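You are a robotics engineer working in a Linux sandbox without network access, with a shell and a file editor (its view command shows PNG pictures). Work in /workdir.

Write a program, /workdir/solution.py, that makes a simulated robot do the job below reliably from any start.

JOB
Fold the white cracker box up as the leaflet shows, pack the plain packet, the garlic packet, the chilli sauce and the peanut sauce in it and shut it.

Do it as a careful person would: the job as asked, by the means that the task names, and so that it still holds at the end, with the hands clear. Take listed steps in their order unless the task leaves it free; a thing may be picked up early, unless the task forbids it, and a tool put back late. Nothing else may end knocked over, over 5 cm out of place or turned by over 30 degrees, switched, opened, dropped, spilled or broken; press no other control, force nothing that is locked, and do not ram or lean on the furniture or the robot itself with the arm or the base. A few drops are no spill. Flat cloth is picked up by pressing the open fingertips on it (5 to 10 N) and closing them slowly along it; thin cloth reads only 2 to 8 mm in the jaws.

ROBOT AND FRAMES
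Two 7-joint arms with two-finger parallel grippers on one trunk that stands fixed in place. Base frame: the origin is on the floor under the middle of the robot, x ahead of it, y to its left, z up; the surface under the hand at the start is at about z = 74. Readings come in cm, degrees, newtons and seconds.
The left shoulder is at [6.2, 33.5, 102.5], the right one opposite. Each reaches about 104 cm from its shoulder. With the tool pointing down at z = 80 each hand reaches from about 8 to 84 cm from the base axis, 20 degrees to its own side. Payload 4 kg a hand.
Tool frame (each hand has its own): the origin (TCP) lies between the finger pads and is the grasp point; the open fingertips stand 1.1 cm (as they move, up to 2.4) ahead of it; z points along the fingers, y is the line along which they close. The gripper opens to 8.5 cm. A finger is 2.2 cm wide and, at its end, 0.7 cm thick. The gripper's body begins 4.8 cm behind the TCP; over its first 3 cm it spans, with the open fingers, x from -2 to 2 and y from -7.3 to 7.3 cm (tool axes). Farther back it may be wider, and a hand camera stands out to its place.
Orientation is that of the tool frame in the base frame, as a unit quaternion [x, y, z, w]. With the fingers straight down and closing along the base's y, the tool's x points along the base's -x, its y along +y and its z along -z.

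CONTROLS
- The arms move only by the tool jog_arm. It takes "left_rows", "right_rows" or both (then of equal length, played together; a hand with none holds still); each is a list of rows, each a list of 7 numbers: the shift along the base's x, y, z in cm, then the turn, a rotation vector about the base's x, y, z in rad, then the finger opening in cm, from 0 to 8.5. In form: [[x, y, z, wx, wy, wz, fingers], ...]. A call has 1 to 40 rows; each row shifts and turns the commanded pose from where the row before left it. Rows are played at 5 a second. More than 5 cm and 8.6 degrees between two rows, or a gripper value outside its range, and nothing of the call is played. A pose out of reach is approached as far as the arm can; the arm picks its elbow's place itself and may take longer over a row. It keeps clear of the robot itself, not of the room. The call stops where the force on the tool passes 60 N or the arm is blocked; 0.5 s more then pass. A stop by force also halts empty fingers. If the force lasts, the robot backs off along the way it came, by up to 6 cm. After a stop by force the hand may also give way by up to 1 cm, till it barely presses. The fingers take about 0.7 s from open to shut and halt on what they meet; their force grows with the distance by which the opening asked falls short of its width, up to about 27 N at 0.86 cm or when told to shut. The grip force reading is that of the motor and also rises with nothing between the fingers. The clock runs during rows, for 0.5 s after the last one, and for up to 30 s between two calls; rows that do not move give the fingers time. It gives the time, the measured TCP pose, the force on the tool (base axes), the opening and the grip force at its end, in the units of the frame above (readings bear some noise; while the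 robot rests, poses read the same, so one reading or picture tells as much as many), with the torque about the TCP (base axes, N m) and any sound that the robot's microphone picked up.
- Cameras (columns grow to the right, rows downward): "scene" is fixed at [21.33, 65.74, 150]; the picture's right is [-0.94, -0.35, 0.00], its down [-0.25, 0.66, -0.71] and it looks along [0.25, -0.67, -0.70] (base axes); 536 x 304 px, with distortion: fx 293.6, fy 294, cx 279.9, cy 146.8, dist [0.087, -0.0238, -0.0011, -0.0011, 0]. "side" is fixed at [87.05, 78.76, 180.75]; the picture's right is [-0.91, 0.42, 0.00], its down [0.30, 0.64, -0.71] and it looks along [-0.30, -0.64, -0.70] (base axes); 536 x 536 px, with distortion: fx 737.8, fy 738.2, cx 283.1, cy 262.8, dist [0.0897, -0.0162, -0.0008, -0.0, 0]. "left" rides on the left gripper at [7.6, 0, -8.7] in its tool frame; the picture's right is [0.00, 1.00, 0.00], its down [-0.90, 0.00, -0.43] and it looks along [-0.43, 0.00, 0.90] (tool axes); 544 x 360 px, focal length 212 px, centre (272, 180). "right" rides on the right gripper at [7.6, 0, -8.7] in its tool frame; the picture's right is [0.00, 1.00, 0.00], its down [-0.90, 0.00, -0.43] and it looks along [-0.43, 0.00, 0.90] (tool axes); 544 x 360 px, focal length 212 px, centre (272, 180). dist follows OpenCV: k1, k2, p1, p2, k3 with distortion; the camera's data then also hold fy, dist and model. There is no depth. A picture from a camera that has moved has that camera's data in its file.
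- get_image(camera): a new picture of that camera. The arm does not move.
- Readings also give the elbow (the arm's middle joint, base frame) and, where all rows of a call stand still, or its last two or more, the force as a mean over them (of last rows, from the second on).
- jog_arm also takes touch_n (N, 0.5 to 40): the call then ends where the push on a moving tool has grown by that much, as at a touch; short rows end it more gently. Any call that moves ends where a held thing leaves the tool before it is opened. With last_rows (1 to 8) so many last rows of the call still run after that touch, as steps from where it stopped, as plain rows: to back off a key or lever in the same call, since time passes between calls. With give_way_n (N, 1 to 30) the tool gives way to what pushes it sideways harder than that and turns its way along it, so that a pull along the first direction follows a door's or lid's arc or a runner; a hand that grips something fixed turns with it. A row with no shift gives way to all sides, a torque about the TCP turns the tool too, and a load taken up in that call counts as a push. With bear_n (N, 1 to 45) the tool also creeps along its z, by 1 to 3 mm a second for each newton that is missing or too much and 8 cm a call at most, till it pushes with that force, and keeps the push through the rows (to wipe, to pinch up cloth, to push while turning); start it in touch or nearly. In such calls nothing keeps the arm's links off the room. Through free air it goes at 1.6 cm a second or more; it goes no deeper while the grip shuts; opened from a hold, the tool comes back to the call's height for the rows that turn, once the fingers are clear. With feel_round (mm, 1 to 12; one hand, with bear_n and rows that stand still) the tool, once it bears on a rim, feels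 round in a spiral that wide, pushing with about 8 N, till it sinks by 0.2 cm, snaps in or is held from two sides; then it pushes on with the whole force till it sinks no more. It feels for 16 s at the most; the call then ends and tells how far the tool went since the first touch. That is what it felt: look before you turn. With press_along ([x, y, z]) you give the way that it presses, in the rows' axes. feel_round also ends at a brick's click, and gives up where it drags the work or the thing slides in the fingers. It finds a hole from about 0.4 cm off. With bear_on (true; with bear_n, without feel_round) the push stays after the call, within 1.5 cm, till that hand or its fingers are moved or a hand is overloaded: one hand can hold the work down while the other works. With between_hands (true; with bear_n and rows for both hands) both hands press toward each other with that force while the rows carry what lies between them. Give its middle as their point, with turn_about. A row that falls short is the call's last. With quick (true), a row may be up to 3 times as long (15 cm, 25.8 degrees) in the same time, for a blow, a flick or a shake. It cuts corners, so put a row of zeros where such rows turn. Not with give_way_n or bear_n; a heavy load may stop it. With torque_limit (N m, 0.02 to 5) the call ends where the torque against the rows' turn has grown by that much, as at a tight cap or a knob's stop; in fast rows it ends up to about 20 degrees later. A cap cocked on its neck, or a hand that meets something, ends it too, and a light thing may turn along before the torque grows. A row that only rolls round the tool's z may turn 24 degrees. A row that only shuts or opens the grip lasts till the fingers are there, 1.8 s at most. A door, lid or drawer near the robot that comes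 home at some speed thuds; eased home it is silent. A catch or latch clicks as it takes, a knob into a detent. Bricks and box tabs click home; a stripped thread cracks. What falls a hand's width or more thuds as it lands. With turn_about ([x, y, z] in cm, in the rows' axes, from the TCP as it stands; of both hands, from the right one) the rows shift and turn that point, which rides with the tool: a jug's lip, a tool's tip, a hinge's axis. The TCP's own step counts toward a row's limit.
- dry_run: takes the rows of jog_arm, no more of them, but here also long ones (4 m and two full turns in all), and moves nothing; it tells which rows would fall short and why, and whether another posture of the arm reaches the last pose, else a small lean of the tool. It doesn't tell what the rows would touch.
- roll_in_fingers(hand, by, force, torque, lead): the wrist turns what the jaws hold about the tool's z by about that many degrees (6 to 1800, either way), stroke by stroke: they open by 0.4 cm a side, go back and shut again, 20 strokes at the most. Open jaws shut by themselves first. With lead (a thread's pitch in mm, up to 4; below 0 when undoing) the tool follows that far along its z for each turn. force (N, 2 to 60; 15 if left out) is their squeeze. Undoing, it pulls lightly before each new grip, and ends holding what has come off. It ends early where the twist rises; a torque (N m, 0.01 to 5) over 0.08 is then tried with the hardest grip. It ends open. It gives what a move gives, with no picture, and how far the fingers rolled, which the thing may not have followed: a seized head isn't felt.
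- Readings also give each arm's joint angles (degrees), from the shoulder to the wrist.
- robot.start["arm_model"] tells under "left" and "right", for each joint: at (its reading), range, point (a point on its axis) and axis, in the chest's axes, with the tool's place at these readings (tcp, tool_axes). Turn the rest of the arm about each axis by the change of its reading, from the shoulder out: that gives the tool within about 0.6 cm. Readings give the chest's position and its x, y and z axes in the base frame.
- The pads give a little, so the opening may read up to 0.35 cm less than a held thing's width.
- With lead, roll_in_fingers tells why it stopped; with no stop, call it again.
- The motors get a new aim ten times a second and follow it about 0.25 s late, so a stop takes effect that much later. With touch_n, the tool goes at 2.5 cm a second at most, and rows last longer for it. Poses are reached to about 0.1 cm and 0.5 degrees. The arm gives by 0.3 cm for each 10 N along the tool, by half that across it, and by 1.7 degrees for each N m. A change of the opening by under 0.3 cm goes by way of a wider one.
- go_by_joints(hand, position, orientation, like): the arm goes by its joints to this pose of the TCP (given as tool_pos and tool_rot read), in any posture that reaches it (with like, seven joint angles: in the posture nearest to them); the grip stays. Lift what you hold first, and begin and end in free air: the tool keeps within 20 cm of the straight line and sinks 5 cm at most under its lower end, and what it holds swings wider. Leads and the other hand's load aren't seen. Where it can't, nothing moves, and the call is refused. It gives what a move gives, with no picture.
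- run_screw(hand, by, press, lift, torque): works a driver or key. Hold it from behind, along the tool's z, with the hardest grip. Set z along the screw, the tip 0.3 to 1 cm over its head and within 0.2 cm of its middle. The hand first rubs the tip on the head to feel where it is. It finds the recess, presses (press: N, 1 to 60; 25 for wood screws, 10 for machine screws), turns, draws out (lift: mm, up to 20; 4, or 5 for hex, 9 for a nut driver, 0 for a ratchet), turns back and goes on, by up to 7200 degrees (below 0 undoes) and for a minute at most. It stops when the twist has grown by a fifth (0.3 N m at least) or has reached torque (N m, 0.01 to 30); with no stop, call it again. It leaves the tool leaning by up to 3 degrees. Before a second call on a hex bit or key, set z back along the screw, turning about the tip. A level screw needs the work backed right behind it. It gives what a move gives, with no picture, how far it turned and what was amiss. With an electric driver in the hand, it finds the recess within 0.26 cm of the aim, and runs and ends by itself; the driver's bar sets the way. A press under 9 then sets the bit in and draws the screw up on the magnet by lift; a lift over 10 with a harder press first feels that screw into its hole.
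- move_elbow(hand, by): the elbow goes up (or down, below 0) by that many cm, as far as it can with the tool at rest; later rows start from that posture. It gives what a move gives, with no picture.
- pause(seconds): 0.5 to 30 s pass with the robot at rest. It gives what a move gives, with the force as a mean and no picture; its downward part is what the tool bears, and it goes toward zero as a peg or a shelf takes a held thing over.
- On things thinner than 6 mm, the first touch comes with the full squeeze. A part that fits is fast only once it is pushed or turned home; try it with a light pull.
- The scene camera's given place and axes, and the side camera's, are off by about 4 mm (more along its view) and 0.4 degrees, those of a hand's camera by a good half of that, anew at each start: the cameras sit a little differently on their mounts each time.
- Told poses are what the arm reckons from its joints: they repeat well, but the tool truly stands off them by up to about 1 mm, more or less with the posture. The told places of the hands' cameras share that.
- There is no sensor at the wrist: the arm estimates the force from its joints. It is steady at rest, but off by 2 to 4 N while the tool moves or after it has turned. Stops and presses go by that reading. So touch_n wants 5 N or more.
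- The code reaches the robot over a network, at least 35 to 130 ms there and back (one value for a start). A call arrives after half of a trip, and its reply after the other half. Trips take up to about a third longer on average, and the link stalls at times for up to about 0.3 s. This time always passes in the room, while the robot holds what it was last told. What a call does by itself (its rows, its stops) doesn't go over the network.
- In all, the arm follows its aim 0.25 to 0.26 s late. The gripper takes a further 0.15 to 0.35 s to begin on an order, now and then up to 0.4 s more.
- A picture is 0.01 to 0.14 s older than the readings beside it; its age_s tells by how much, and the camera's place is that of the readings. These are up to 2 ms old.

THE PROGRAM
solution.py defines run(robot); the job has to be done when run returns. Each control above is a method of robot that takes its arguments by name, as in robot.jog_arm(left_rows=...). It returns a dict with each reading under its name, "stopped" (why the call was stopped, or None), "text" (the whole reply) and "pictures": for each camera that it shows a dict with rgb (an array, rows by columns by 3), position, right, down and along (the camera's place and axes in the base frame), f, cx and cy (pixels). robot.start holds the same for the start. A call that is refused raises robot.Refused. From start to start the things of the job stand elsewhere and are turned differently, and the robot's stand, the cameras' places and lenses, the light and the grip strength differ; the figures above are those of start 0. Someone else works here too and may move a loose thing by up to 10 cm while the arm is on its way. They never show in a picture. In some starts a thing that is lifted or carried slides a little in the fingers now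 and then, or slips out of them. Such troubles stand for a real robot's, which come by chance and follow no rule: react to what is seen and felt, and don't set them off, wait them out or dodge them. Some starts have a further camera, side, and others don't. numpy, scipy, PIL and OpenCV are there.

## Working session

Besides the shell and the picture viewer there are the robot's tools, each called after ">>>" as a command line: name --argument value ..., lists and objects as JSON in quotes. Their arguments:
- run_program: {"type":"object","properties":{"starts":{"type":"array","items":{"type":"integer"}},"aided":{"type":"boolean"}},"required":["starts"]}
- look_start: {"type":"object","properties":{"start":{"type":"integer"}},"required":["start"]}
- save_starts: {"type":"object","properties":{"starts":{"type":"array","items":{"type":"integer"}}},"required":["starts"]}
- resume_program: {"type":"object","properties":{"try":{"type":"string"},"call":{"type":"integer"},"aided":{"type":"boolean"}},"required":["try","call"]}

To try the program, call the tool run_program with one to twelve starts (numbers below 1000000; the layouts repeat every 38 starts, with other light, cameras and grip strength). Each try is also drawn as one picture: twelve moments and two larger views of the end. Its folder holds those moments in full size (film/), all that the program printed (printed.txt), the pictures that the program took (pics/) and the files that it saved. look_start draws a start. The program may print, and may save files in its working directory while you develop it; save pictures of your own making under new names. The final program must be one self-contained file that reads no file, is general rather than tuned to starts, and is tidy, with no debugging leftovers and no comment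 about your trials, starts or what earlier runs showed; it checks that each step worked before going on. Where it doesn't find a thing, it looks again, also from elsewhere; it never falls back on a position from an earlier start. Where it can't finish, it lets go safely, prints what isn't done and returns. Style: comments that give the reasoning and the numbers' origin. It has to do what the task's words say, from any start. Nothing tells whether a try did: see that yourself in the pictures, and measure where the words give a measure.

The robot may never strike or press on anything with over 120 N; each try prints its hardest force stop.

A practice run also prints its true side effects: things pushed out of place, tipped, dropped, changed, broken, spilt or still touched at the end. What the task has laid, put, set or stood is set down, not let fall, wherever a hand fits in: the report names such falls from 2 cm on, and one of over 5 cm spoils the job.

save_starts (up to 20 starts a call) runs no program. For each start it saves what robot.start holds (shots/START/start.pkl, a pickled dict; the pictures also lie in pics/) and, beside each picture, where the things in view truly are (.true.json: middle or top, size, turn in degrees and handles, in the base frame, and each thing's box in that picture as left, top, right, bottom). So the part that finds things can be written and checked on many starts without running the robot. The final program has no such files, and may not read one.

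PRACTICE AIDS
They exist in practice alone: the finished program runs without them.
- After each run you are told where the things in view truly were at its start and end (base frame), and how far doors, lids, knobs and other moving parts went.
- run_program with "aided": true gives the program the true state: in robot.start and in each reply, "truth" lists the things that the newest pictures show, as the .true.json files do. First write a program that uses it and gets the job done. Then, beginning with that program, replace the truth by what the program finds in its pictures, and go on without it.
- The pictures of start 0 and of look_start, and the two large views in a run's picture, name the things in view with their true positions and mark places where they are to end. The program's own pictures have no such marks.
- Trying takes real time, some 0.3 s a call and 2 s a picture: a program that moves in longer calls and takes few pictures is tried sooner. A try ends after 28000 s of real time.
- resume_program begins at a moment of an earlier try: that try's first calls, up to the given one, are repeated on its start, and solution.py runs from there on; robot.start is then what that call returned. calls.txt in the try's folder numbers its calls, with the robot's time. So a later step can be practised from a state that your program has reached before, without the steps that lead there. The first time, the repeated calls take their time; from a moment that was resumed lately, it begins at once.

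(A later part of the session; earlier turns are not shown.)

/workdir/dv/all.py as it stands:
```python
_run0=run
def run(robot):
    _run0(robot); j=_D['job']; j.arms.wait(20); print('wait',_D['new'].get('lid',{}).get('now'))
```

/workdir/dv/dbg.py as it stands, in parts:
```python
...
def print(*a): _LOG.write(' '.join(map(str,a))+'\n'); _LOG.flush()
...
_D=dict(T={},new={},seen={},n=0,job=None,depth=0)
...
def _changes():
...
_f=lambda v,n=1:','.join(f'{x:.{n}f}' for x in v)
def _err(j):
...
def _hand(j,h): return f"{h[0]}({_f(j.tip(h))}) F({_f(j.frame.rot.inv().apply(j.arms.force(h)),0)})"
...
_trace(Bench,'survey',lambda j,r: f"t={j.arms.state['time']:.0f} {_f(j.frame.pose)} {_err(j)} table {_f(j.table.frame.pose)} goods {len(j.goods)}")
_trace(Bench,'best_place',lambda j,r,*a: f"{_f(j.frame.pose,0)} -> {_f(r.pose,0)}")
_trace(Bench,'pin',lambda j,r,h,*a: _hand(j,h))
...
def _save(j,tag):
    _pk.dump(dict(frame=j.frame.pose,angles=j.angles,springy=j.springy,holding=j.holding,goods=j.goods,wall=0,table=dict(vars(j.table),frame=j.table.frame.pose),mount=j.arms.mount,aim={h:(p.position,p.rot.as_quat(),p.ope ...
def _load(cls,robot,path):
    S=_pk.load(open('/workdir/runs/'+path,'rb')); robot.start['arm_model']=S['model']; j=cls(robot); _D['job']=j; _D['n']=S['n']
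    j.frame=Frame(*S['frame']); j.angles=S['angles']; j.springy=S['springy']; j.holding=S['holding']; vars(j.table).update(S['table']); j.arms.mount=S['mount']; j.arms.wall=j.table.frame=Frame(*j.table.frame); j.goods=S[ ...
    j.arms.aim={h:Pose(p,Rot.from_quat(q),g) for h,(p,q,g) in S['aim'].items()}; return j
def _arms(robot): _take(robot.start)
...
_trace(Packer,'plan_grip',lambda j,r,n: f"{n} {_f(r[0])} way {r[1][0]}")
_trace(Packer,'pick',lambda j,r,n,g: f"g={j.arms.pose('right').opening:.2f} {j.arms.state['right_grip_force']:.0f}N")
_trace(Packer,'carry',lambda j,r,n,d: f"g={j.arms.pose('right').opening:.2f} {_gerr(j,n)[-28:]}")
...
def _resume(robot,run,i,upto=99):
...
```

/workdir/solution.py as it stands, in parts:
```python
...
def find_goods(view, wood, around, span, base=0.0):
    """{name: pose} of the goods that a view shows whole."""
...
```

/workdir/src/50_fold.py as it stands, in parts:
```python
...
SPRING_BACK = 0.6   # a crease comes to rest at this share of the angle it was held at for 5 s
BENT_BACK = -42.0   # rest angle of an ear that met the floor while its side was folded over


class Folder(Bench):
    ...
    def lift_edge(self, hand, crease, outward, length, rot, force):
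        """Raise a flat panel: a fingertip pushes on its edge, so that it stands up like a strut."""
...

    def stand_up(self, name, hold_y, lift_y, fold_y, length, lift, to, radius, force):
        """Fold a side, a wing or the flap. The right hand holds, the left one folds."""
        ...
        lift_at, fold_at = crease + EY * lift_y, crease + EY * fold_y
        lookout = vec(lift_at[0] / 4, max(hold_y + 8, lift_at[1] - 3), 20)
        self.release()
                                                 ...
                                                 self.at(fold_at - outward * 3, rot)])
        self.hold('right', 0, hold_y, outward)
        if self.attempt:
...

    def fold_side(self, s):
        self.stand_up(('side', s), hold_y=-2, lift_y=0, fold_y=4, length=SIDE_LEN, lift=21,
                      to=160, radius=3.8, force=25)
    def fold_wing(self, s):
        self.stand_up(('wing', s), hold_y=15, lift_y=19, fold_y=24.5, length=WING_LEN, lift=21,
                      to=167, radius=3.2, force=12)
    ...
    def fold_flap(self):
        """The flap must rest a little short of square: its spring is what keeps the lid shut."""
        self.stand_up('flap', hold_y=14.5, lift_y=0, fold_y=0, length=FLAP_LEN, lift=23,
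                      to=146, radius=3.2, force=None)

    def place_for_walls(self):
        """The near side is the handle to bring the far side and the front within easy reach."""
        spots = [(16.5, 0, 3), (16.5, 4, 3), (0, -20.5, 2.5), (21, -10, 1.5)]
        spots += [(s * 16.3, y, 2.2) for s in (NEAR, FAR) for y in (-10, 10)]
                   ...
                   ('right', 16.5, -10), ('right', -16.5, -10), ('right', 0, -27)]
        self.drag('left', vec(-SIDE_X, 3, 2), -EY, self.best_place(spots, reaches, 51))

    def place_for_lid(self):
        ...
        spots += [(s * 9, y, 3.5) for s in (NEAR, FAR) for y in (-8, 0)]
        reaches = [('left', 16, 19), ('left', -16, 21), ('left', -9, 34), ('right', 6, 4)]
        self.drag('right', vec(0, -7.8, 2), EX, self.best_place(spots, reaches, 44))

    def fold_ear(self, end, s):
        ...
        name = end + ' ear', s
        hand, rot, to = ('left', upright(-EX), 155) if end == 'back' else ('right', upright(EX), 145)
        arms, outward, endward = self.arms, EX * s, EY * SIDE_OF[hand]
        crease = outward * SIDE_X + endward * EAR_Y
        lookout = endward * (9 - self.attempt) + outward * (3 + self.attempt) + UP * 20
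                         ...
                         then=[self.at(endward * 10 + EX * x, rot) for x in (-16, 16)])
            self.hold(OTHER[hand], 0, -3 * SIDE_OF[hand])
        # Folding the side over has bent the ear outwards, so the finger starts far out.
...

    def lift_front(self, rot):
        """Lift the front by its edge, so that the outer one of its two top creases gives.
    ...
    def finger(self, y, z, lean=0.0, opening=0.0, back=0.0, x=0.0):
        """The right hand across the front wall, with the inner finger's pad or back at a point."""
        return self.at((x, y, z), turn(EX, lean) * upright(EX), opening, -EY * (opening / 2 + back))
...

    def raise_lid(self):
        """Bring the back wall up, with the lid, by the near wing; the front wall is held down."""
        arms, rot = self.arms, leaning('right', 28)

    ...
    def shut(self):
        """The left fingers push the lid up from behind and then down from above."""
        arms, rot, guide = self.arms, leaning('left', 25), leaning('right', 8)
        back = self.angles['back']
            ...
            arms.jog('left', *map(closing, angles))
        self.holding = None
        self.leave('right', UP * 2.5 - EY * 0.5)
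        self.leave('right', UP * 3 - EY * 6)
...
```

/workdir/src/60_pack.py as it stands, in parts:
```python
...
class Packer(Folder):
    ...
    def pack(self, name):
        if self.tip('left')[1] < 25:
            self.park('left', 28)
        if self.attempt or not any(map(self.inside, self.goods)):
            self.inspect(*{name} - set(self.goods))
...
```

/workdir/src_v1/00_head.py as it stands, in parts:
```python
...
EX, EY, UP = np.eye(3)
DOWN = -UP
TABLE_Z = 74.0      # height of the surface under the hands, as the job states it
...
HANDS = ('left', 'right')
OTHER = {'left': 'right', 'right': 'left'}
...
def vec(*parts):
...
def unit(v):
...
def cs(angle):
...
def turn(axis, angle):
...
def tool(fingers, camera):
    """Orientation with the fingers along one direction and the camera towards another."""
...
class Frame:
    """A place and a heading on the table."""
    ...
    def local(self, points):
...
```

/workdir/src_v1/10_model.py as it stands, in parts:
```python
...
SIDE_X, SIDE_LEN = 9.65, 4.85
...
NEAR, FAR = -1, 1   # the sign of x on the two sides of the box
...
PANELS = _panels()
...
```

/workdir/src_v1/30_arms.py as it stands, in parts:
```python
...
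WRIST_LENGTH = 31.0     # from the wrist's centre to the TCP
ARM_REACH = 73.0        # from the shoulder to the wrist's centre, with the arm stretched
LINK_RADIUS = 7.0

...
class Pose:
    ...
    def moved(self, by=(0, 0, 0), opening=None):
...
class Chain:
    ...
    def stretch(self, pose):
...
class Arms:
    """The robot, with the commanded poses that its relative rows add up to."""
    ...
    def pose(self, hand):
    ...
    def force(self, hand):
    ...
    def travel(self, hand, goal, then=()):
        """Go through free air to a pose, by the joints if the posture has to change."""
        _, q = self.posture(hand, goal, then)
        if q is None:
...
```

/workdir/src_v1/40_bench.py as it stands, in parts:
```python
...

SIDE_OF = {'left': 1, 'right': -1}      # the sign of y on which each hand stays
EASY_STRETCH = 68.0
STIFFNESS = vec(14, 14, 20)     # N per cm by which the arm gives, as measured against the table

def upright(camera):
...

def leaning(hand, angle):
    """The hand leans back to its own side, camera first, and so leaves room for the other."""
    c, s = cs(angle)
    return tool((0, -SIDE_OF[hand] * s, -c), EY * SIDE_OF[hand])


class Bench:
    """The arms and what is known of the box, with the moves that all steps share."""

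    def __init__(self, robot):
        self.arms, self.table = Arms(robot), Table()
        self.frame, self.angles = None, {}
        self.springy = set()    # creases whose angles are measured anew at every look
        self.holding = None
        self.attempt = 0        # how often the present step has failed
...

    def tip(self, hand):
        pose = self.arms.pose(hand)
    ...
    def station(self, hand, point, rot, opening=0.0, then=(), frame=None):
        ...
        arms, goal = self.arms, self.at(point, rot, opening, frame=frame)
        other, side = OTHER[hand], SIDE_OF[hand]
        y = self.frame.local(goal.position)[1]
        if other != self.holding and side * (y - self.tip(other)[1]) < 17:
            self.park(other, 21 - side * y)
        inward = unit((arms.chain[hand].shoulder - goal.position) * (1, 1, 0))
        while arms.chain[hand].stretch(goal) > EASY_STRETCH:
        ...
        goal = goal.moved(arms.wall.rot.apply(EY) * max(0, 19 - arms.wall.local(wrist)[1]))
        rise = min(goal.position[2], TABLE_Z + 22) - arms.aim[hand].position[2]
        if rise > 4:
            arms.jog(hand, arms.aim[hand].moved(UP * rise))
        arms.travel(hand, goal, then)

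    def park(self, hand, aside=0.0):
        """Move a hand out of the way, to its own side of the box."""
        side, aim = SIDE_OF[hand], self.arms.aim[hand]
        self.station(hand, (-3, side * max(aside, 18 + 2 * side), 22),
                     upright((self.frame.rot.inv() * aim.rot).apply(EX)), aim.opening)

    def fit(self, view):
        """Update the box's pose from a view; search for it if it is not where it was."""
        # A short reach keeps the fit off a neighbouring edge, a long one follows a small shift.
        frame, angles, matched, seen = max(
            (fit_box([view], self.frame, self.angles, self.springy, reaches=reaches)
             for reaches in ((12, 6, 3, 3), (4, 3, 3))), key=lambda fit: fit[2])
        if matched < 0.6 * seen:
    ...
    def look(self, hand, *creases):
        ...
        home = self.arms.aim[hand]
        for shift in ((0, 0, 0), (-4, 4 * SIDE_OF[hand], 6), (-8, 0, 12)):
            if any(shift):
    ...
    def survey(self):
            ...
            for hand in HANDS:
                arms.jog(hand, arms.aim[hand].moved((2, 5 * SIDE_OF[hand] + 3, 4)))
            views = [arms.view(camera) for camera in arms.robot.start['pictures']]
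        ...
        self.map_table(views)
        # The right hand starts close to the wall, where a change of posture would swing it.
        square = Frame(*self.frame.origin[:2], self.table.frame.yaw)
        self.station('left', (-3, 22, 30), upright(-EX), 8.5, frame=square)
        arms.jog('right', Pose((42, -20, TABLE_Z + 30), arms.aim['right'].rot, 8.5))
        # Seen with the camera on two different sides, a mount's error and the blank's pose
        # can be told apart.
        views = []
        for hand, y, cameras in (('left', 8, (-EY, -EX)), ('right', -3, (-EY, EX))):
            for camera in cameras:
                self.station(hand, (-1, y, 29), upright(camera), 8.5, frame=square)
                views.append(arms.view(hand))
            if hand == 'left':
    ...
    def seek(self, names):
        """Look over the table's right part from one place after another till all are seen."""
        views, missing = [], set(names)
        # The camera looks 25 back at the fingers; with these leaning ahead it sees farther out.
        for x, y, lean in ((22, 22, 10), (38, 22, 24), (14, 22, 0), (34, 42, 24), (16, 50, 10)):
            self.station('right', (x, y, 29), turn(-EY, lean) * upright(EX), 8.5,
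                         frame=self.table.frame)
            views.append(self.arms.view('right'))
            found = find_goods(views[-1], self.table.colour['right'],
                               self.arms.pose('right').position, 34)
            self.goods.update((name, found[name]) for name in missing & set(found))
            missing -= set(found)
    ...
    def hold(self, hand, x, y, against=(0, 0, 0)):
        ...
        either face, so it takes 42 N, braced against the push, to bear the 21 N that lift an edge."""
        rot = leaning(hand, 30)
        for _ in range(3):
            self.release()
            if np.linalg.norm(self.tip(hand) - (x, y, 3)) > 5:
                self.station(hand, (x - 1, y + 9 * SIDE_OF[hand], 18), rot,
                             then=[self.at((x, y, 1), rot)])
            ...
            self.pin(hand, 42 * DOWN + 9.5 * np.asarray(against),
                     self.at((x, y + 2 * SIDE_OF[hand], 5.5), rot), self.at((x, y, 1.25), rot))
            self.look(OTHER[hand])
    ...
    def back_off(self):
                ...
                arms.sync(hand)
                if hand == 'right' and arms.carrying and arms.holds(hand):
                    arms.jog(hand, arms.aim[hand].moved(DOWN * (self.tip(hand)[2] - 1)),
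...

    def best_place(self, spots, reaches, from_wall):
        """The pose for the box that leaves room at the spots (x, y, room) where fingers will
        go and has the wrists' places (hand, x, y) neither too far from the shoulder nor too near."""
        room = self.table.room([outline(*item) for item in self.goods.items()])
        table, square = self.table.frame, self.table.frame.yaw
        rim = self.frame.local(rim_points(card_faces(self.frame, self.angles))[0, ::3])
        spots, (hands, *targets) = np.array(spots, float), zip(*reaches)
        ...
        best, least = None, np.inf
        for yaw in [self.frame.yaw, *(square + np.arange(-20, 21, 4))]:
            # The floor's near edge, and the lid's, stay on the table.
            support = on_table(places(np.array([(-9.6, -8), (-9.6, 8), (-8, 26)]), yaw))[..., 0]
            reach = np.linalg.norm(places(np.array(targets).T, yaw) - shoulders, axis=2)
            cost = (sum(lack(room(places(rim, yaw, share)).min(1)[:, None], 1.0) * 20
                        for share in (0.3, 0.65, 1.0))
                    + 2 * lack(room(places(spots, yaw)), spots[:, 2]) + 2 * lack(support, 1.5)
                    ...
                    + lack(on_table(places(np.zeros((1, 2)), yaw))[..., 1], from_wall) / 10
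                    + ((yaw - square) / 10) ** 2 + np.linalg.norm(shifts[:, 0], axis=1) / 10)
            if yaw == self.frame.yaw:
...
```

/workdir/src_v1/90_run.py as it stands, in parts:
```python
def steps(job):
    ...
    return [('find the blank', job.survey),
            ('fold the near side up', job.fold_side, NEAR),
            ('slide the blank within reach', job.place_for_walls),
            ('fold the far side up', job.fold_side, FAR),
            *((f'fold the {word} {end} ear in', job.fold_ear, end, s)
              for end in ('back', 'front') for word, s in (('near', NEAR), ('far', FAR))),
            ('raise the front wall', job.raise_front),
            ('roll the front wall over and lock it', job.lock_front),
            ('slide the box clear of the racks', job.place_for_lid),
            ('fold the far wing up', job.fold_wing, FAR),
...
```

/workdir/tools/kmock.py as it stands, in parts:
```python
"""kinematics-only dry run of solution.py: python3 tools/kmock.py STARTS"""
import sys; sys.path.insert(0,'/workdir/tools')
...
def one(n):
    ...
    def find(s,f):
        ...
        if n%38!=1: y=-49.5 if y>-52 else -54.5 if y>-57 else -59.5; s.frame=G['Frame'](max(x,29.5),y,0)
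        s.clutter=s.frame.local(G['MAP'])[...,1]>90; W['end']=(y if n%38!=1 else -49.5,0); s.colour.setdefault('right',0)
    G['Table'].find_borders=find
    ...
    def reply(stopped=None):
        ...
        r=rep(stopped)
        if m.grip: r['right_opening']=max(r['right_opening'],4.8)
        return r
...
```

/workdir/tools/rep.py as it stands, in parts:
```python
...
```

```bash
cd /workdir; rm -rf src_v2; cp -r src src_v2; python3 - <<'E'
import sys,re; sys.path.insert(0,'tools')
from rep import rep
rep('src/40_bench.py',
"""SIDE_OF = {'left': 1, 'right': -1}      # the sign of y on which each hand stays
EASY_STRETCH = 68.0
""","""EASY_STRETCH = 68.0     # from the shoulder to the wrist's centre, of the 73 that an arm has
""",
'''def leaning(hand, angle):
    """The hand leans back to its own side, camera first, and so leaves room for the other."""
    c, s = cs(angle)
    return tool((0, -SIDE_OF[hand] * s, -c), EY * SIDE_OF[hand])


class Bench:
    """The arms and what is known of the box, with the moves that all steps share."""
''','''class Bench:
    """The arms and what is known of the box, with the moves that all steps share.

    As a rule the right hand works at the box's front and packs, and the left one works at the
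    lid. A `remote` box lies so far to the left that the right hand can only just hold it down.
    Then the left hand does all the rest, and turns the box to have the work on its own side.
    """
''',
"""        self.holding = None
        self.attempt = 0 """,
"""        self.remote = False
        self.fore, self.aft, self.packer = 'right', 'left', 'right'
        self.holding = None
        self.attempt = 0 """,
'''    def tip(self, hand):''','''    def side(self, hand):
        """The sign of y on which a hand stays."""
        return 1 if hand == self.aft else -1

    def leaning(self, hand, angle, point=None):
        """The hand leans back to its own side, camera first, and so leaves room for the other.
        To reach a far point it leans more, and towards its shoulder."""
        chain, own = self.arms.chain[hand], EY * self.side(hand)
        home = unit(self.frame.local(chain.shoulder) * (1, 1, 0))
        for share in np.linspace(0, 1, 6):
            c, s = cs(angle + 8 * share)
            rot = tool(-s * unit(own + share * (home - own)) - c * UP, own)
            if point is None or chain.stretch(self.at(point, rot)) < EASY_STRETCH + 1:
                break
        return rot

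    def tip(self, hand):''',
'''        other, side = OTHER[hand], SIDE_OF[hand]
        y = self.frame.local(goal.position)[1]
        if other != self.holding and side * (y - self.tip(other)[1]) < 17:
            self.park(other, 21 - side * y)
''','''        other, side = OTHER[hand], self.side(hand)
        y = self.frame.local(goal.position)[1]
        in_the_way = side * (y - self.tip(other)[1]) < 17 or (self.remote and other == 'right')
        if in_the_way and other != self.holding:
            self.park(other, 21 - side * y)
''',
'''        rise = min(goal.position[2], TABLE_Z + 22) - arms.aim[hand].position[2]
        if rise > 4:
            arms.jog(hand, arms.aim[hand].moved(UP * rise))
        arms.travel(hand, goal, then)

    def park(self, hand, aside=0.0):
        """Move a hand out of the way, to its own side of the box."""
        side, aim = SIDE_OF[hand], self.arms.aim[hand]
        self.station(hand, (-3, side * max(aside, 18 + 2 * side), 22),
                     upright((self.frame.rot.inv() * aim.rot).apply(EX)), aim.opening)
''','''        arms.travel(hand, goal, then)

    def park(self, hand, aside=0.0):
        """Move a hand out of the way: to its own side of the box, or back from a remote one."""
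        arms, side, aim = self.arms, self.side(hand), self.arms.aim[hand]
        camera = aim.rot.apply(EX)
        if self.remote and hand == 'right':
            x, y, _ = arms.chain[hand].shoulder + 50 * arms.wall.rot.apply(unit((1, 0.2, 0)))
            if np.linalg.norm(aim.position[:2] - (x, y)) > 8:
                arms.travel(hand, Pose((x, y, TABLE_Z + 24), upright(camera), aim.opening))
        else:
            self.station(hand, (-3, side * max(aside, 18 + 2 * side), 22),
                         upright(self.frame.rot.inv().apply(camera)), aim.opening)
''',
"(-4, 4 * SIDE_OF[hand], 6)","(-4, 4 * self.side(hand), 6)",
"(2, 5 * SIDE_OF[hand] + 3, 4)","(2, 5 * self.side(hand) + 3, 4)",
'''        # The right hand starts close to the wall, where a change of posture would swing it.
        square = Frame(*self.frame.origin[:2], self.table.frame.yaw)
        self.station('left', (-3, 22, 30), upright(-EX), 8.5, frame=square)
        arms.jog('right', Pose((42, -20, TABLE_Z + 30), arms.aim['right'].rot, 8.5))
''','''        square = Frame(*self.frame.origin[:2], self.table.frame.yaw)
        self.remote = arms.chain['right'].stretch(self.at((0, 0, 0), upright(EX))) > 82
        if self.remote:
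            self.packer = 'left'
        else:
            # The right hand starts close to the wall, where a change of posture would swing it.
            self.station('left', (-3, 22, 30), upright(-EX), 8.5, frame=square)
            arms.jog('right', Pose((42, -20, TABLE_Z + 30), arms.aim['right'].rot, 8.5))
''',
'''        for hand, y, cameras in (('left', 8, (-EY, -EX)), ('right', -3, (-EY, EX))):
            for camera in cameras:
                self.station(hand, (-1, y, 29), upright(camera), 8.5, frame=square)
''','''        from_afar = [self.leaning('right', 30, (0, 0, 0))]
        for hand, y, rots in (('left', 8, map(upright, (-EY, -EX))),
                              ('right', -3, from_afar if self.remote else map(upright, (-EY, EX)))):
            for rot in rots:
                self.station(hand, (-1, y, 29), rot, 8.5, frame=square)
''',
'''        views, missing = [], set(names)''','''        hand, views, missing = self.packer, [], set(names)''',
'''            self.station('right', (x, y, 29), turn(-EY, lean) * upright(EX), 8.5,
                         frame=self.table.frame)
            views.append(self.arms.view('right'))
            found = find_goods(views[-1], self.table.colour['right'],
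                               self.arms.pose('right').position, 34)
''','''            self.station(hand, (x, y, 29), turn(-EY, lean) * upright(EX), 8.5,
                         frame=self.table.frame)
            views.append(self.arms.view(hand))
            found = find_goods(views[-1], self.table.colour[hand], self.arms.pose(hand).position, 34)
''',
'''        rot = leaning(hand, 30)
        for _ in range(3):
            self.release()
            if np.linalg.norm(self.tip(hand) - (x, y, 3)) > 5:
                self.station(hand, (x - 1, y + 9 * SIDE_OF[hand], 18), rot,''',
'''        side = self.side(hand)
        for _ in range(3):
            rot = self.leaning(hand, 30, (x, y, 1))
            self.release()
            if np.linalg.norm(self.tip(hand) - (x, y, 3)) > 5:
                self.station(hand, (x - 1, y + 9 * side, 18), rot,''',
"self.at((x, y + 2 * SIDE_OF[hand], 5.5), rot)","self.at((x, y + 2 * side, 5.5), rot)",
"if hand == 'right' and arms.carrying","if hand == self.packer and arms.carrying",
'''    def best_place(self, spots, reaches, from_wall):
        """The pose for the box that leaves room at the spots (x, y, room) where fingers will
        go and has the wrists' places (hand, x, y) neither too far from the shoulder nor too near."""
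''','''    def best_place(self, spots, reaches, borne, heading, from_wall=0.0):
        """The pose for the box, at about a heading, that leaves room at the spots (x, y, room)
        where fingers will go, has the wrists' places (hand, x, y) neither too far from the
        shoulder nor too near, and keeps the points `borne` (x, y) on the table."""
''',
"        table, square = self.table.frame, self.table.frame.yaw\n","        table = self.table.frame\n",
"*(square + np.arange(-20, 21, 4))]:","*(heading + np.arange(-20, 21, 4))]:",
'''            # The floor's near edge, and the lid's, stay on the table.
            support = on_table(places(np.array([(-9.6, -8), (-9.6, 8), (-8, 26)]), yaw))[..., 0]
''','''            support = on_table(places(np.array(borne), yaw))[..., 0]
            shares = np.linspace(0, 1, max(4, int(abs(yaw - self.frame.yaw) / 12)))[1:]
''',
"for share in (0.3, 0.65, 1.0))","for share in shares)",
"((yaw - square) / 10) ** 2","((yaw - heading) / 10) ** 2",
)
rep('src/30_arms.py',
'''        """Go through free air to a pose, by the joints if the posture has to change."""
''','''        """Rise and go through free air to a pose, by the joints if the posture has to change."""
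        rise = min(goal.position[2], TABLE_Z + 22) - self.aim[hand].position[2]
        if rise > 4:
            self.jog(hand, self.aim[hand].moved(UP * rise))
''',"ARM_REACH = 73.0        # from the shoulder to the wrist's centre, with the arm stretched\n","")
rep('src/50_fold.py',
"def stand_up(self, name, hold_y, lift_y,","def stand_up(self, name, hold_at, lift_y,",
"max(hold_y + 8,","max(hold_at[1] + 8,",
"self.hold('right', 0, hold_y, outward)","self.hold('right', *hold_at, outward)",
'''    def fold_side(self, s):
        self.stand_up(('side', s), hold_y=-2, lift_y=0,''','''    def fold_side(self, first):
        """Whichever side can be folded where the blank lies comes first."""
        s = FAR if first == self.remote else NEAR
        x = -7 if first and self.remote else 0
        self.stand_up(('side', s), hold_at=(x, -2), lift_y=0,''',
"hold_y=15,","hold_at=(0, 15),","hold_y=14.5,","hold_at=(0, 14.5),",
'''    def place_for_walls(self):
        """The near side is the handle to bring the far side and the front within easy reach."""
''','''    def turn_remote(self, by, spots, reaches, borne):
        """Turn a remote box, by its far side, to a heading off that of the right arm."""
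        x, y, _ = self.frame.origin - self.arms.chain['right'].shoulder
        goal = self.best_place(spots, reaches, borne, np.degrees(np.arctan2(y, x)) + by)
        self.drag('left', vec(SIDE_X, 3, 2), -EY, goal)

    def place_for_walls(self):
        """The first side is the handle to bring the other one and the ears within easy reach."""
        if self.remote:
            spots = [(-16.5, 0, 3), (-16.5, 4, 3), (-16.3, 10, 2.2), (16.3, 10, 2.2)]
            reaches = [('left', x, y) for x, y, _ in spots] + [('right', -3, -19)]
            return self.turn_remote(-65, spots, reaches, [(-15, 0), (-9.6, -8), (9.6, -8)])
''',
'''        self.drag('left', vec(-SIDE_X, 3, 2), -EY, self.best_place(spots, reaches, 51))
''','''        goal = self.best_place(spots, reaches, NEAR_EDGE, self.table.frame.yaw, from_wall=51)
        self.drag('left', vec(-SIDE_X, 3, 2), -EY, goal)

    def place_for_front(self):
        """A remote box is turned with its lid to the right arm, and the hands change parts."""
        if self.remote:
            spots = [(-16.3, -10, 2.2), (16.3, -10, 2.2), (0, -20.5, 2.5), (0, -27, 0)]
            reaches = [('left', x, y) for x, y, _ in spots] + [('right', 0, 20)]
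            self.turn_remote(75, spots, reaches, [(-9.6, 8), (9.6, 8)])
            self.fore, self.aft = 'left', 'right'
''',
'''        reaches = [('left', 16, 19), ('left', -16, 21), ('left', -9, 34), ('right', 6, 4)]
        self.drag('right', vec(0, -7.8, 2), EX, self.best_place(spots, reaches, 44))
''','''        reaches = [('left', 16, 19), ('left', -16, 21), ('left', -9, 34)]
        self.fore, self.aft = 'right', 'left'
        if self.remote:
            return self.turn_remote(-70, spots, reaches + [('right', -7, -4)], [(0, -8.2)])
        goal = self.best_place(spots, reaches + [('right', 6, 4)], NEAR_EDGE, self.table.frame.yaw,
                               from_wall=44)
        self.drag('right', vec(0, -7.8, 2), EX, goal)
''',
"BENT_BACK = -42.0   # rest angle of an ear that met the floor while its side was folded over\n",
"BENT_BACK = -42.0   # rest angle of an ear that met the floor while its side was folded over\nNEAR_EDGE = (-9.6, -8), (-9.6, 8), (-8, 26)     # of the box's floor and lid\n",
"""hand, rot, to = ('left', upright(-EX), 155) if end == 'back' else ('right', upright(EX), 145)
        arms, outward, endward = self.arms, EX * s, EY * SIDE_OF[hand]
""","""hand, to = (self.aft, 155) if end == 'back' else (self.fore, 145)
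        arms, outward, endward = self.arms, EX * s, EY * self.side(hand)
        rot = upright(-EX * self.side(hand))
""",
"-3 * SIDE_OF[hand])","-3 * self.side(hand))",
"leaning('right', 28)","self.leaning('right', 28)",
"leaning('left', 25), leaning('right', 8)","self.leaning('left', 25), self.leaning('right', 8)",
'"""The right hand across the front wall,','"""The hand across the front wall,',
)
s=open('src/50_fold.py').read()
a,b=s.index('    def lift_front'),s.index('    def raise_lid')
s=s[:a]+s[a:b].replace("'right'","self.fore").replace("'left'","self.aft")+s[b:]
open('src/50_fold.py','w').write(s)
s=open('src/60_pack.py').read()
s=s.replace("""        if self.tip('left')[1] < 25:
            self.park('left', 28)
""","""        if self.packer == 'RIGHT' and self.tip('left')[1] < 25:
            self.park('left', 28)
""").replace("'right'","self.packer").replace("'RIGHT'","'right'")
open('src/60_pack.py','w').write(s)
rep('src/90_run.py',
"""            ('fold the near side up', job.fold_side, NEAR),""","""            ('fold the first side up', job.fold_side, True),""",
"""            ('fold the far side up', job.fold_side, FAR),
            *((f'fold the {word} {end} ear in', job.fold_ear, end, s)
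              for end in ('back', 'front') for word, s in (('near', NEAR), ('far', FAR))),
""","""            ('fold the second side up', job.fold_side, False),
            ('fold the near back ear in', job.fold_ear, 'back', NEAR),
            ('fold the far back ear in', job.fold_ear, 'back', FAR),
            ('bring the front within reach', job.place_for_front),
            ('fold the near front ear in', job.fold_ear, 'front', NEAR),
            ('fold the far front ear in', job.fold_ear, 'front', FAR),
""","'slide the box clear of the racks'","'make room for the lid'")
rep('tools/kmock.py',"if m.grip: r['right_opening']=max(r['right_opening'],4.8)","pk_=G['_D']['job'].packer if G['_D']['job'] else 'right'\n        if m.grip: r[pk_+'_opening']=max(r[pk_+'_opening'],4.8)",
"s.colour.setdefault('right',0)","s.colour.setdefault('right',0); s.colour.setdefault('left',0)")
E
sed -i "s/j.arms.pose('right').opening/j.arms.pose(j.packer).opening/g; s/j.arms.state\['right_grip_force'\]/j.arms.state[j.packer+'_grip_force']/; s/_trace(Bench,'best_place',lambda j,r,\*a:/_trace(Bench,'best_place',lambda j,r,*a,**k:/; s/holding=j.holding,goods/holding=j.holding,roles=(j.remote,j.fore,j.aft,j.packer),goods/; s/j.holding=S\['holding'\];/j.holding=S['holding']; j.remote,j.fore,j.aft,j.packer=S.get('roles',(False,'right','left','right'));/" dv/dbg.py
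grep -n "SIDE_OF\|ARM_REACH" src/*.py; ./build all.py; export OMP_NUM_THREADS=1 OPENBLAS_NUM_THREADS=1; python3 tools/kmock.py 1 2; grep "==\|Could\|CRASH\|survey\|plan_grip" /tmp/kmock1.txt | cut -c1-110
```

```text
1 t671 c288 apart2.5@59 wall5.1@313 lim4@98l[-10,28,26,141,-42,18,25] miss0@344 end-49.5@0 | 53,47,48 -> 49,42,11 ; 49,42,11 -> 38,42,140 ; 38,42,140 -> 44,31,-3 ['Could not roll the front wall over and lock it: the fingers missed the inner wall.']
2 t597 c276 apart2.7@34 wall8.2@137 lim13@12r[78,32,92,97,-32,85,-162] miss0@331 end-49.5@0 | 59,6,-6 -> 50,4,0 ; 50,4,0 -> 51,-7,0 ['Could not roll the front wall over and lock it: the fingers missed the inner wall.']
17 survey t=39 53.0,47.0,48.0  table 67.1,-3.6,45.0 goods 4 
17 == 0 survey t=39  
35 == 1 fold_side t=76  
47 == 2 place_for_walls t=96  
65 == 3 fold_side t=134  
82 == 4 fold_ear t=159  
89 == 5 fold_ear t=173  
102 == 6 place_for_front t=204  
116 == 7 fold_ear t=233  
123 == 8 fold_ear t=247  
140 == 9 raise_front t=287  
Could not roll the front wall over and lock it: the fingers missed the inner wall.
165 == 10 lock_front t=323  
178 == 11 place_for_lid t=349  
197 == 12 fold_wing t=394  
218 == 13 fold_wing t=430  
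239 == 14 fold_flap t=473  
259 == 15 raise_lid t=504  
262 plan_grip plain packet 292.0,0.0,0.0,0.0,7.0 way 0 
278 == 16 pack t=534  
278 plan_grip garlic packet 339.0,0.0,0.0,0.0,7.0 way 0 
292 == 17 pack t=554  
292 plan_grip chilli sauce 0.0,0.0,0.0,0.0,7.0 way 0 
307 == 18 pack t=576  
307 plan_grip peanut sauce 135.0,30.0,0.0,0.0,7.0 way 0 
323 == 19 pack t=606  
323 == 20 check_goods t=606  
344 == 21 shut t=651  
```

```bash
cd /workdir; python3 - <<'E'
import sys,re; sys.path.insert(0,'tools')
from rep import rep
rep('src/50_fold.py',"""        goal = self.best_place(spots, reaches, borne, np.degrees(np.arctan2(y, x)) + by)
""","""        goal = self.best_place(spots, reaches + [('left', SIDE_X, 3)], borne,
                               np.degrees(np.arctan2(y, x)) + by)
""")
E
./build all.py
```

```text
(no output)
```

>>> run_program --starts '[1]' --aided true

```text
start 1: the program ran to its end; ended at 187 s after 73 calls; force stops 0; side effects: none; picture: runs/080_start1/film.png
truly, at the start (base frame, cm): white cracker box middle [53.1, 47.2, 74.1], turned 47.0 degrees; plain packet middle [59.7, 15.2, 75.7], turned 112.0 degrees; white cracker box inside top [53.0, 47.3, 74.3], turned 47.0 degrees; garlic packet middle [66.6, 23.0, 75.7], turned 159.0 degrees; chilli sauce middle [75.0, 29.6, 75.7], turned 59.0 degrees; peanut sauce middle [86.5, 25.0, 75.7], turned 102.0 degrees; white cracker box back wall middle [45.4, 54.5, 74.1], turned to -0.0 degrees (shut 90.0, open 0.0); white cracker box right back ear middle [53.7, 63.2, 74.1], turned to 0.0 degrees (shut 90.0, open 0.0); white cracker box lid middle [38.1, 61.4, 74.1], turned to 0.0 degrees (shut 90.0, open 0.0); white cracker box right lid wing middle [45.5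, 69.6, 74.1], turned to 0.0 degrees (shut 90.0, open 0.0); white cracker box right side middle [61.4, 56.0, 74.1], turned to 0.0 degrees (shut 90.0, open 0.0); white cracker box left back ear middle [37.2, 45.7, 74.1], turned to 0.0 degrees (shut 90.0, open 0.0); white cracker box left lid wing middle [30.3, 53.6, 74.1], turned to 0.0 degrees (shut 90.0, open 0.0); white cracker box lid flap middle [31.1, 68.0, 74.1], turned to 0.0 degrees (shut 90.0, open 0.0); white cracker box left side middle [44.8, 38.4, 74.1], turned to 0.0 degrees (shut 90.0, open 0.0); white cracker box front wall middle [60.8, 39.9, 74.1], turned to -0.0 degrees (shut 90.0, open 0.0)
truly, at the end (base frame, cm): white cracker box middle [57.2, 52.8, 74.1], turned 49.0 degrees; plain packet middle [59.7, 15.2, 75.7], turned 112.0 degrees; white cracker box inside top [57.0, 52.9, 74.3], turned 49.0 degrees; garlic packet middle [66.6, 23.0, 75.7], turned 159.0 degrees; chilli sauce middle [75.0, 29.6, 75.7], turned 59.0 degrees; peanut sauce middle [86.5, 25.0, 75.7], turned 102.0 degrees; white cracker box left side middle [49.2, 43.8, 74.2], turned to 0.3 degrees (shut 90.0, open 0.0); white cracker box left front ear middle [57.2, 36.7, 74.2], turned to 0.0 degrees (shut 90.0, open 0.0); white cracker box front wall middle [65.1, 45.8, 74.2], turned to 0.0 degrees (shut 90.0, open 0.0); white cracker box left back ear middle [41.3, 50.7, 74.2], turned to 0.3 degrees (shut 90.0, open 0.0); white cracker box wall top middle [67.1, 44.0, 74.2], turned to 0.0 degrees (shut 90.0, open 0.0); white cracker box back wall middle [49.2, 59.8, 74.2], turned to 0.0 degrees (shut 90.0, open 0.0); white cracker box inner wall middle [69.1, 42.2, 74.2], turned to -0.0 degrees (shut 90.0, open 0.0); white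 cracker box right back ear middle [57.2, 68.8, 74.2], turned to 0.2 degrees (shut 90.0, open 0.0); white cracker box right side middle [65.1, 61.9, 74.2], turned to 0.3 degrees (shut 90.0, open 0.0); white cracker box lid middle [41.7, 66.5, 74.2], turned to -0.0 degrees (shut 90.0, open 0.0)
truly, parts that move: white cracker box back wall turns from 90 (shut) to 0 (open) degrees: -0 at the start, -0 to -0 on the way, 0 at the end; white cracker box right back ear turns from 90 (shut) to 0 (open) degrees: 0 at the start, 0 to 0.2 on the way, 0.2 at the end; white cracker box lid turns from 90 (shut) to 0 (open) degrees: 0 at the start, 0 to 0 on the way, -0 at the end; white cracker box right lid wing turns from 90 (shut) to 0 (open) degrees: 0 at the start, 0 to 0 on the way, 0 at the end; white cracker box right side turns from 90 (shut) to 0 (open) degrees: 0 at the start, 0 to 0.3 on the way, 0.3 at the end; white cracker box left back ear turns from 90 (shut) to 0 (open) degrees: 0 at the start, 0 to 0.3 on the way, 0.3 at the end; white cracker box left lid wing turns from 90 (shut) to 0 (open) degrees: 0 at the start, 0 to 0.3 on the way, 0.3 at the end; white cracker box lid flap turns from 90 (shut) to 0 (open) degrees: 0 at the start, 0 to 0 on the way, 0 at the end
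```

```bash
cd /workdir; cat runs/$(ls runs | tail -1)/log.txt | grep -v "notice\|carry" | cut -c1-150 | head -120
```

```text
17 survey t=60 53.1,47.2,46.7 e(0.0,-0.0,-0.0) table 66.6,-3.8,44.7 goods 4 
17 == 0 survey t=60 e(0.0,-0.0,-0.0) 
21 look r e(-0.0,-0.1,-0.0) 121/126  
  TEXT 26 stopped in row 4 (right hand): the arm was blocked (hand on something outside); the commanded pose is now the  0,0,-2 -1,-1,-1
26 FAIL 1 e(-0.7,-1.2,-0.5) 
Could not fold the first side up: a move of the right hand ended early: stopped in row 4 (right hand): the arm was blocked (hand on something outside)
33 look r e(-0.0,-0.1,-0.2) 114/130  
  TEXT 37 stopped in row 5 (right hand): the arm was blocked (hand on something outside); the commanded pose is now the  1,0,-1 0,-2,2
37 FAIL 1 e(-0.9,-1.4,-0.6) 
Could not fold the first side up: a move of the right hand ended early: stopped in row 5 (right hand): the arm was blocked (hand on something outside)
44 look r e(0.0,-0.1,-0.0) 21/128  
  TEXT 48 stopped in row 5 (right hand): the arm was blocked (hand on something outside); the commanded pose is now the  2,1,-1 0,-1,1
48 FAIL 1 e(-0.7,-1.2,-0.5) 
Could not fold the first side up: a move of the right hand ended early: stopped in row 5 (right hand): the arm was blocked (hand on something outside)
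55 look r e(0.1,-0.1,0.1) 25/109  
  TEXT 59 stopped in row 5 (right hand): the arm was blocked (hand on something outside); the commanded pose is now the  0,1,-0 -0,-3,-2
59 FAIL 1 e(-0.9,-1.4,-0.5) 
Could not fold the first side up: a move of the right hand ended early: stopped in row 5 (right hand): the arm was blocked (hand on something outside)
66 look r e(-0.1,-0.1,0.1) 88/114  
  TEXT 70 stopped in row 5 (right hand): the arm was blocked (hand on something outside); the commanded pose is now the  -1,1,-1 1,-2,0
70 FAIL 1 e(-0.8,-1.0,-0.2) 
Could not fold the first side up: a move of the right hand ended early: stopped in row 5 (right hand): the arm was blocked (hand on something outside)
Not done: fold the first side up; slide the blank within reach; fold the second side up; fold the near back ear in; fold the far back ear in; bring th
wait -0.0
```

```bash
cd /workdir; cat > dv/e1.py <<'E'
def run(robot):
    _arms(robot); j,st=_resume(robot,'080_start1',0,1); _D['n']=21
    for h in HANDS: j.arms.aim[h]=j.arms.pose(h).moved(opening=0)
    A=j.arms; h='right'
    def sh(tag=''):
        lag=j.frame.rot.inv().apply(A.aim[h].position-A.pose(h).position)
        print('  ',tag,_hand(j,h),'lag',_f(lag),f"g{A.pose(h).opening:.2f}",'rot',_f(np.degrees((A.pose(h).rot*A.aim[h].rot.inv()).as_rotvec())),_err(j),'el',round(A.state['right_joint angles'][3]))
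    rot=j.leaning(h,30,(-7,-2,1)); print(rot.apply(UP),rot.apply(EX))
    for r in (rot,tool(rot.apply(UP),turn(UP,-55).apply(-EY))):
        j.look(h)
        A.jog(h,j.at((-7,-4,5.5),r),j.at((-7,-2,1.25),r),still=2); sh('start'); print(A.state['right_joint angles'])
        try:
            for k in range(6):
                A.jog(h,A.aim[h].moved(DOWN*0.7),step=0.4,still=2); sh()
                if A.force(h)[2]>40: break
            for k in range(2):
                A.jog(h,A.aim[h].moved(j.frame.rot.apply(EX)*0.3),step=0.4,still=2); sh('x')
        except Trouble as e: print(e)
        A.jog(h,A.aim[h].moved(UP*6)); A.jog(h,j.at((-16,-6,18),r))
E
./build e1.py
```

```text
(no output)
```

>>> resume_program --try "080_start1" --call 21 --aided true

```text
start 1: the program ran to its end; ended at 109 s after 22 calls; force stops 0; side effects: none; picture: runs/081_start1/film.png
truly, at the start (base frame, cm): white cracker box middle [53.1, 47.2, 74.1], turned 47.0 degrees; plain packet middle [59.7, 15.2, 75.7], turned 112.0 degrees; white cracker box inside top [53.0, 47.3, 74.3], turned 47.0 degrees; garlic packet middle [66.6, 23.0, 75.7], turned 159.0 degrees; chilli sauce middle [75.0, 29.6, 75.7], turned 59.0 degrees; peanut sauce middle [86.5, 25.0, 75.7], turned 102.0 degrees; white cracker box back wall middle [45.4, 54.5, 74.1], turned to -0.0 degrees (shut 90.0, open 0.0); white cracker box right back ear middle [53.7, 63.2, 74.1], turned to 0.0 degrees (shut 90.0, open 0.0); white cracker box lid middle [38.1, 61.4, 74.1], turned to 0.0 degrees (shut 90.0, open 0.0); white cracker box right lid wing middle [45.5, 69.6, 74.1], turned to 0.0 degrees (shut 90.0, open 0.0); white cracker box right side middle [61.4, 56.0, 74.1], turned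 to 0.0 degrees (shut 90.0, open 0.0); white cracker box left back ear middle [37.2, 45.7, 74.1], turned to 0.0 degrees (shut 90.0, open 0.0); white cracker box left lid wing middle [30.3, 53.6, 74.1], turned to 0.0 degrees (shut 90.0, open 0.0); white cracker box lid flap middle [31.1, 68.0, 74.1], turned to 0.0 degrees (shut 90.0, open 0.0); white cracker box left side middle [44.8, 38.4, 74.1], turned to 0.0 degrees (shut 90.0, open 0.0); white cracker box front wall middle [60.8, 39.9, 74.1], turned to -0.0 degrees (shut 90.0, open 0.0)
truly, at the end (base frame, cm): white cracker box middle [54.0, 48.4, 74.1], turned 47.0 degrees; plain packet middle [59.7, 15.2, 75.7], turned 112.0 degrees; white cracker box inside top [53.9, 48.6, 74.3], turned 47.0 degrees; garlic packet middle [66.6, 23.0, 75.7], turned 159.0 degrees; chilli sauce middle [75.0, 29.6, 75.7], turned 59.0 degrees; peanut sauce middle [86.5, 25.0, 75.7], turned 102.0 degrees; white cracker box left front ear middle [53.6, 32.3, 74.2], turned to 0.0 degrees (shut 90.0, open 0.0); white cracker box left side middle [45.8, 39.7, 74.2], turned to 0.2 degrees (shut 90.0, open 0.0); white cracker box back wall middle [46.3, 55.7, 74.1], turned to 0.0 degrees (shut 90.0, open 0.0); white cracker box right back ear middle [54.6, 64.4, 74.2], turned to 0.1 degrees (shut 90.0, open 0.0); white cracker box right side middle [62.3, 57.2, 74.2], turned to 0.1 degrees (shut 90.0, open 0.0); white cracker box left back ear middle [38.1, 46.9, 74.2], turned to 0.1 degrees (shut 90.0, open 0.0); white cracker box lid middle [39.0, 62.6, 74.1], turned to -0.0 degrees (shut 90.0, open 0.0); white cracker box front wall middle [61.7, 41.2, 74.2], turned to 0.0 degrees (shut 90.0, open 0.0); white cracker box wall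 top middle [63.7, 39.3, 74.2], turned to -0.0 degrees (shut 90.0, open 0.0); white cracker box inner wall middle [65.7, 37.5, 74.2], turned to -0.0 degrees (shut 90.0, open 0.0)
truly, parts that move: white cracker box back wall turns from 90 (shut) to 0 (open) degrees: -0 at the start, -0 to 0.1 on the way, 0 at the end; white cracker box right back ear turns from 90 (shut) to 0 (open) degrees: 0 at the start, 0 to 0.1 on the way, 0.1 at the end; white cracker box lid turns from 90 (shut) to 0 (open) degrees: 0 at the start, 0 to 0 on the way, -0 at the end; white cracker box right lid wing turns from 90 (shut) to 0 (open) degrees: 0 at the start, 0 to 0 on the way, 0 at the end; white cracker box right side turns from 90 (shut) to 0 (open) degrees: 0 at the start, 0 to 0.1 on the way, 0.1 at the end; white cracker box left back ear turns from 90 (shut) to 0 (open) degrees: 0 at the start, 0 to 0.1 on the way, 0.1 at the end; white cracker box left lid wing turns from 90 (shut) to 0 (open) degrees: 0 at the start, 0 to 0.1 on the way, 0.1 at the end; white cracker box lid flap turns from 90 (shut) to 0 (open) degrees: 0 at the start, 0 to 0 on the way, 0 at the end
```

```bash
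cd /workdir; cat runs/$(ls runs | tail -1)/log.txt | cut -c1-150
```

```text
[ 0.53  0.26 -0.8 ] [ 0.14 -0.97 -0.22]
22 look r e(0.0,-0.1,-0.1) 120/126  
   start r(-7.0,-2.0,1.3) F(-0,0,-2) lag 0.0,0.0,-0.0 g0.00 rot 0.1,0.1,0.1 e(0.0,-0.1,-0.1) el 51
[52.7, 69.1, -6.6, 50.8, -12.5, 26.0, -82.4]
    r(-7.0,-2.0,0.8) F(-0,0,-0) lag -0.0,0.0,-0.2 g0.00 rot 0.2,-0.1,0.0 e(0.0,-0.1,-0.1) el 51
    r(-6.8,-2.0,0.7) F(-4,-1,6) lag -0.2,-0.0,-0.8 g0.00 rot 0.5,-0.4,-0.1 e(-0.1,-0.2,0.1) el 51
    r(-6.8,-2.0,0.6) F(-5,-2,12) lag -0.2,-0.0,-1.4 g0.00 rot 0.8,-0.9,-0.3 e(-0.1,-0.2,-0.3) el 52
    r(-6.6,-1.9,0.6) F(-8,-3,18) lag -0.3,-0.1,-2.1 g0.00 rot 1.1,-1.1,-0.2 e(-0.2,-0.4,0.1) el 52
    r(-6.5,-1.9,0.6) F(-12,-2,26) lag -0.4,-0.1,-2.8 g0.00 rot 1.4,-1.3,-0.3 e(-0.2,-0.5,0.1) el 52
    r(-6.4,-1.9,0.6) F(-15,-4,31) lag -0.5,-0.1,-3.5 g0.00 rot 1.8,-1.7,-0.2 e(-0.3,-0.6,-0.1) el 52
   x r(-6.0,-1.8,0.6) F(-14,-2,30) lag -0.6,-0.2,-3.5 g0.00 rot 1.8,-1.7,-0.3 e(-0.5,-0.9,-0.3) el 51
   x r(-5.8,-1.8,0.6) F(-14,-2,30) lag -0.5,-0.2,-3.5 g0.00 rot 1.8,-1.7,-0.3 e(-0.6,-1.1,-0.0) el 50
34 look r e(0.1,-0.1,-0.0) 111/119  
   start r(-7.0,-2.1,1.3) F(-0,-2,-3) lag 0.0,0.0,-0.1 g0.00 rot -0.2,-0.4,-0.2 e(0.1,-0.1,-0.0) el 48
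[57.6, 69.9, 6.6, 48.2, -30.7, 29.6, -131.3]
    r(-7.0,-2.0,1.0) F(-2,-1,3) lag -0.0,0.0,-0.4 g0.00 rot -0.1,-0.5,-0.3 e(0.1,-0.1,-0.0) el 48
    r(-6.8,-2.0,0.9) F(-5,-2,9) lag -0.2,-0.0,-1.1 g0.00 rot 0.4,-0.7,-0.3 e(0.0,-0.2,-0.3) el 48
    r(-6.7,-2.0,0.9) F(-5,-3,14) lag -0.3,-0.1,-1.8 g0.00 rot 0.7,-0.9,-0.2 e(-0.1,-0.3,-0.2) el 48
    r(-6.6,-2.0,0.9) F(-9,-2,20) lag -0.4,-0.1,-2.5 g0.00 rot 1.1,-1.1,-0.3 e(-0.1,-0.4,-0.5) el 48
    r(-6.4,-1.9,0.9) F(-13,-2,27) lag -0.6,-0.1,-3.1 g0.00 rot 1.3,-1.2,-0.1 e(-0.2,-0.6,-0.3) el 48
  TEXT 41 stopped in row 4 (right hand): the arm was blocked; the commanded pose is now the measured one 0,1,-2 0,-2,-0
a move of the right hand ended early: stopped in row 4 (right hand): the arm was blocked; the commanded pose is now the measured one
```

```bash
cd /workdir; cat > dv/e1.py <<'E'
def run(robot):
    _arms(robot); j,st=_resume(robot,'080_start1',0,1); _D['n']=21
    for h in HANDS: j.arms.aim[h]=j.arms.pose(h).moved(opening=0)
    A=j.arms; h='right'
    def sh(tag=''):
        print('  ',tag,_hand(j,h),_hand(j,'left'),_err(j),_changes())
    r=j.leaning(h,30,(-7,-2,1))
    j.look(h)
    A.jog(h,j.at((-7,-4,5.5),r),j.at((-7,-2,1.25),r),still=2); sh('start')
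    try:
        j.press(h,42,unit((-0.05,-0.03,-1)),still=12,bear_on=True); sh('bear'); j.holding=h
        A.wait(1); sh()
    except Trouble as e: print(e); return
    j.look('left')
    oj=Arms.jog
    def jog(self,*a,**k): x=oj(self,*a,**k); sh(); return x
    Arms.jog=jog
    crease,outward=PANELS['side',1][1:3]
    j.lift_edge('left',crease,outward,SIDE_LEN,upright(-EX),20)
E
./build e1.py
```

```text
(no output)
```

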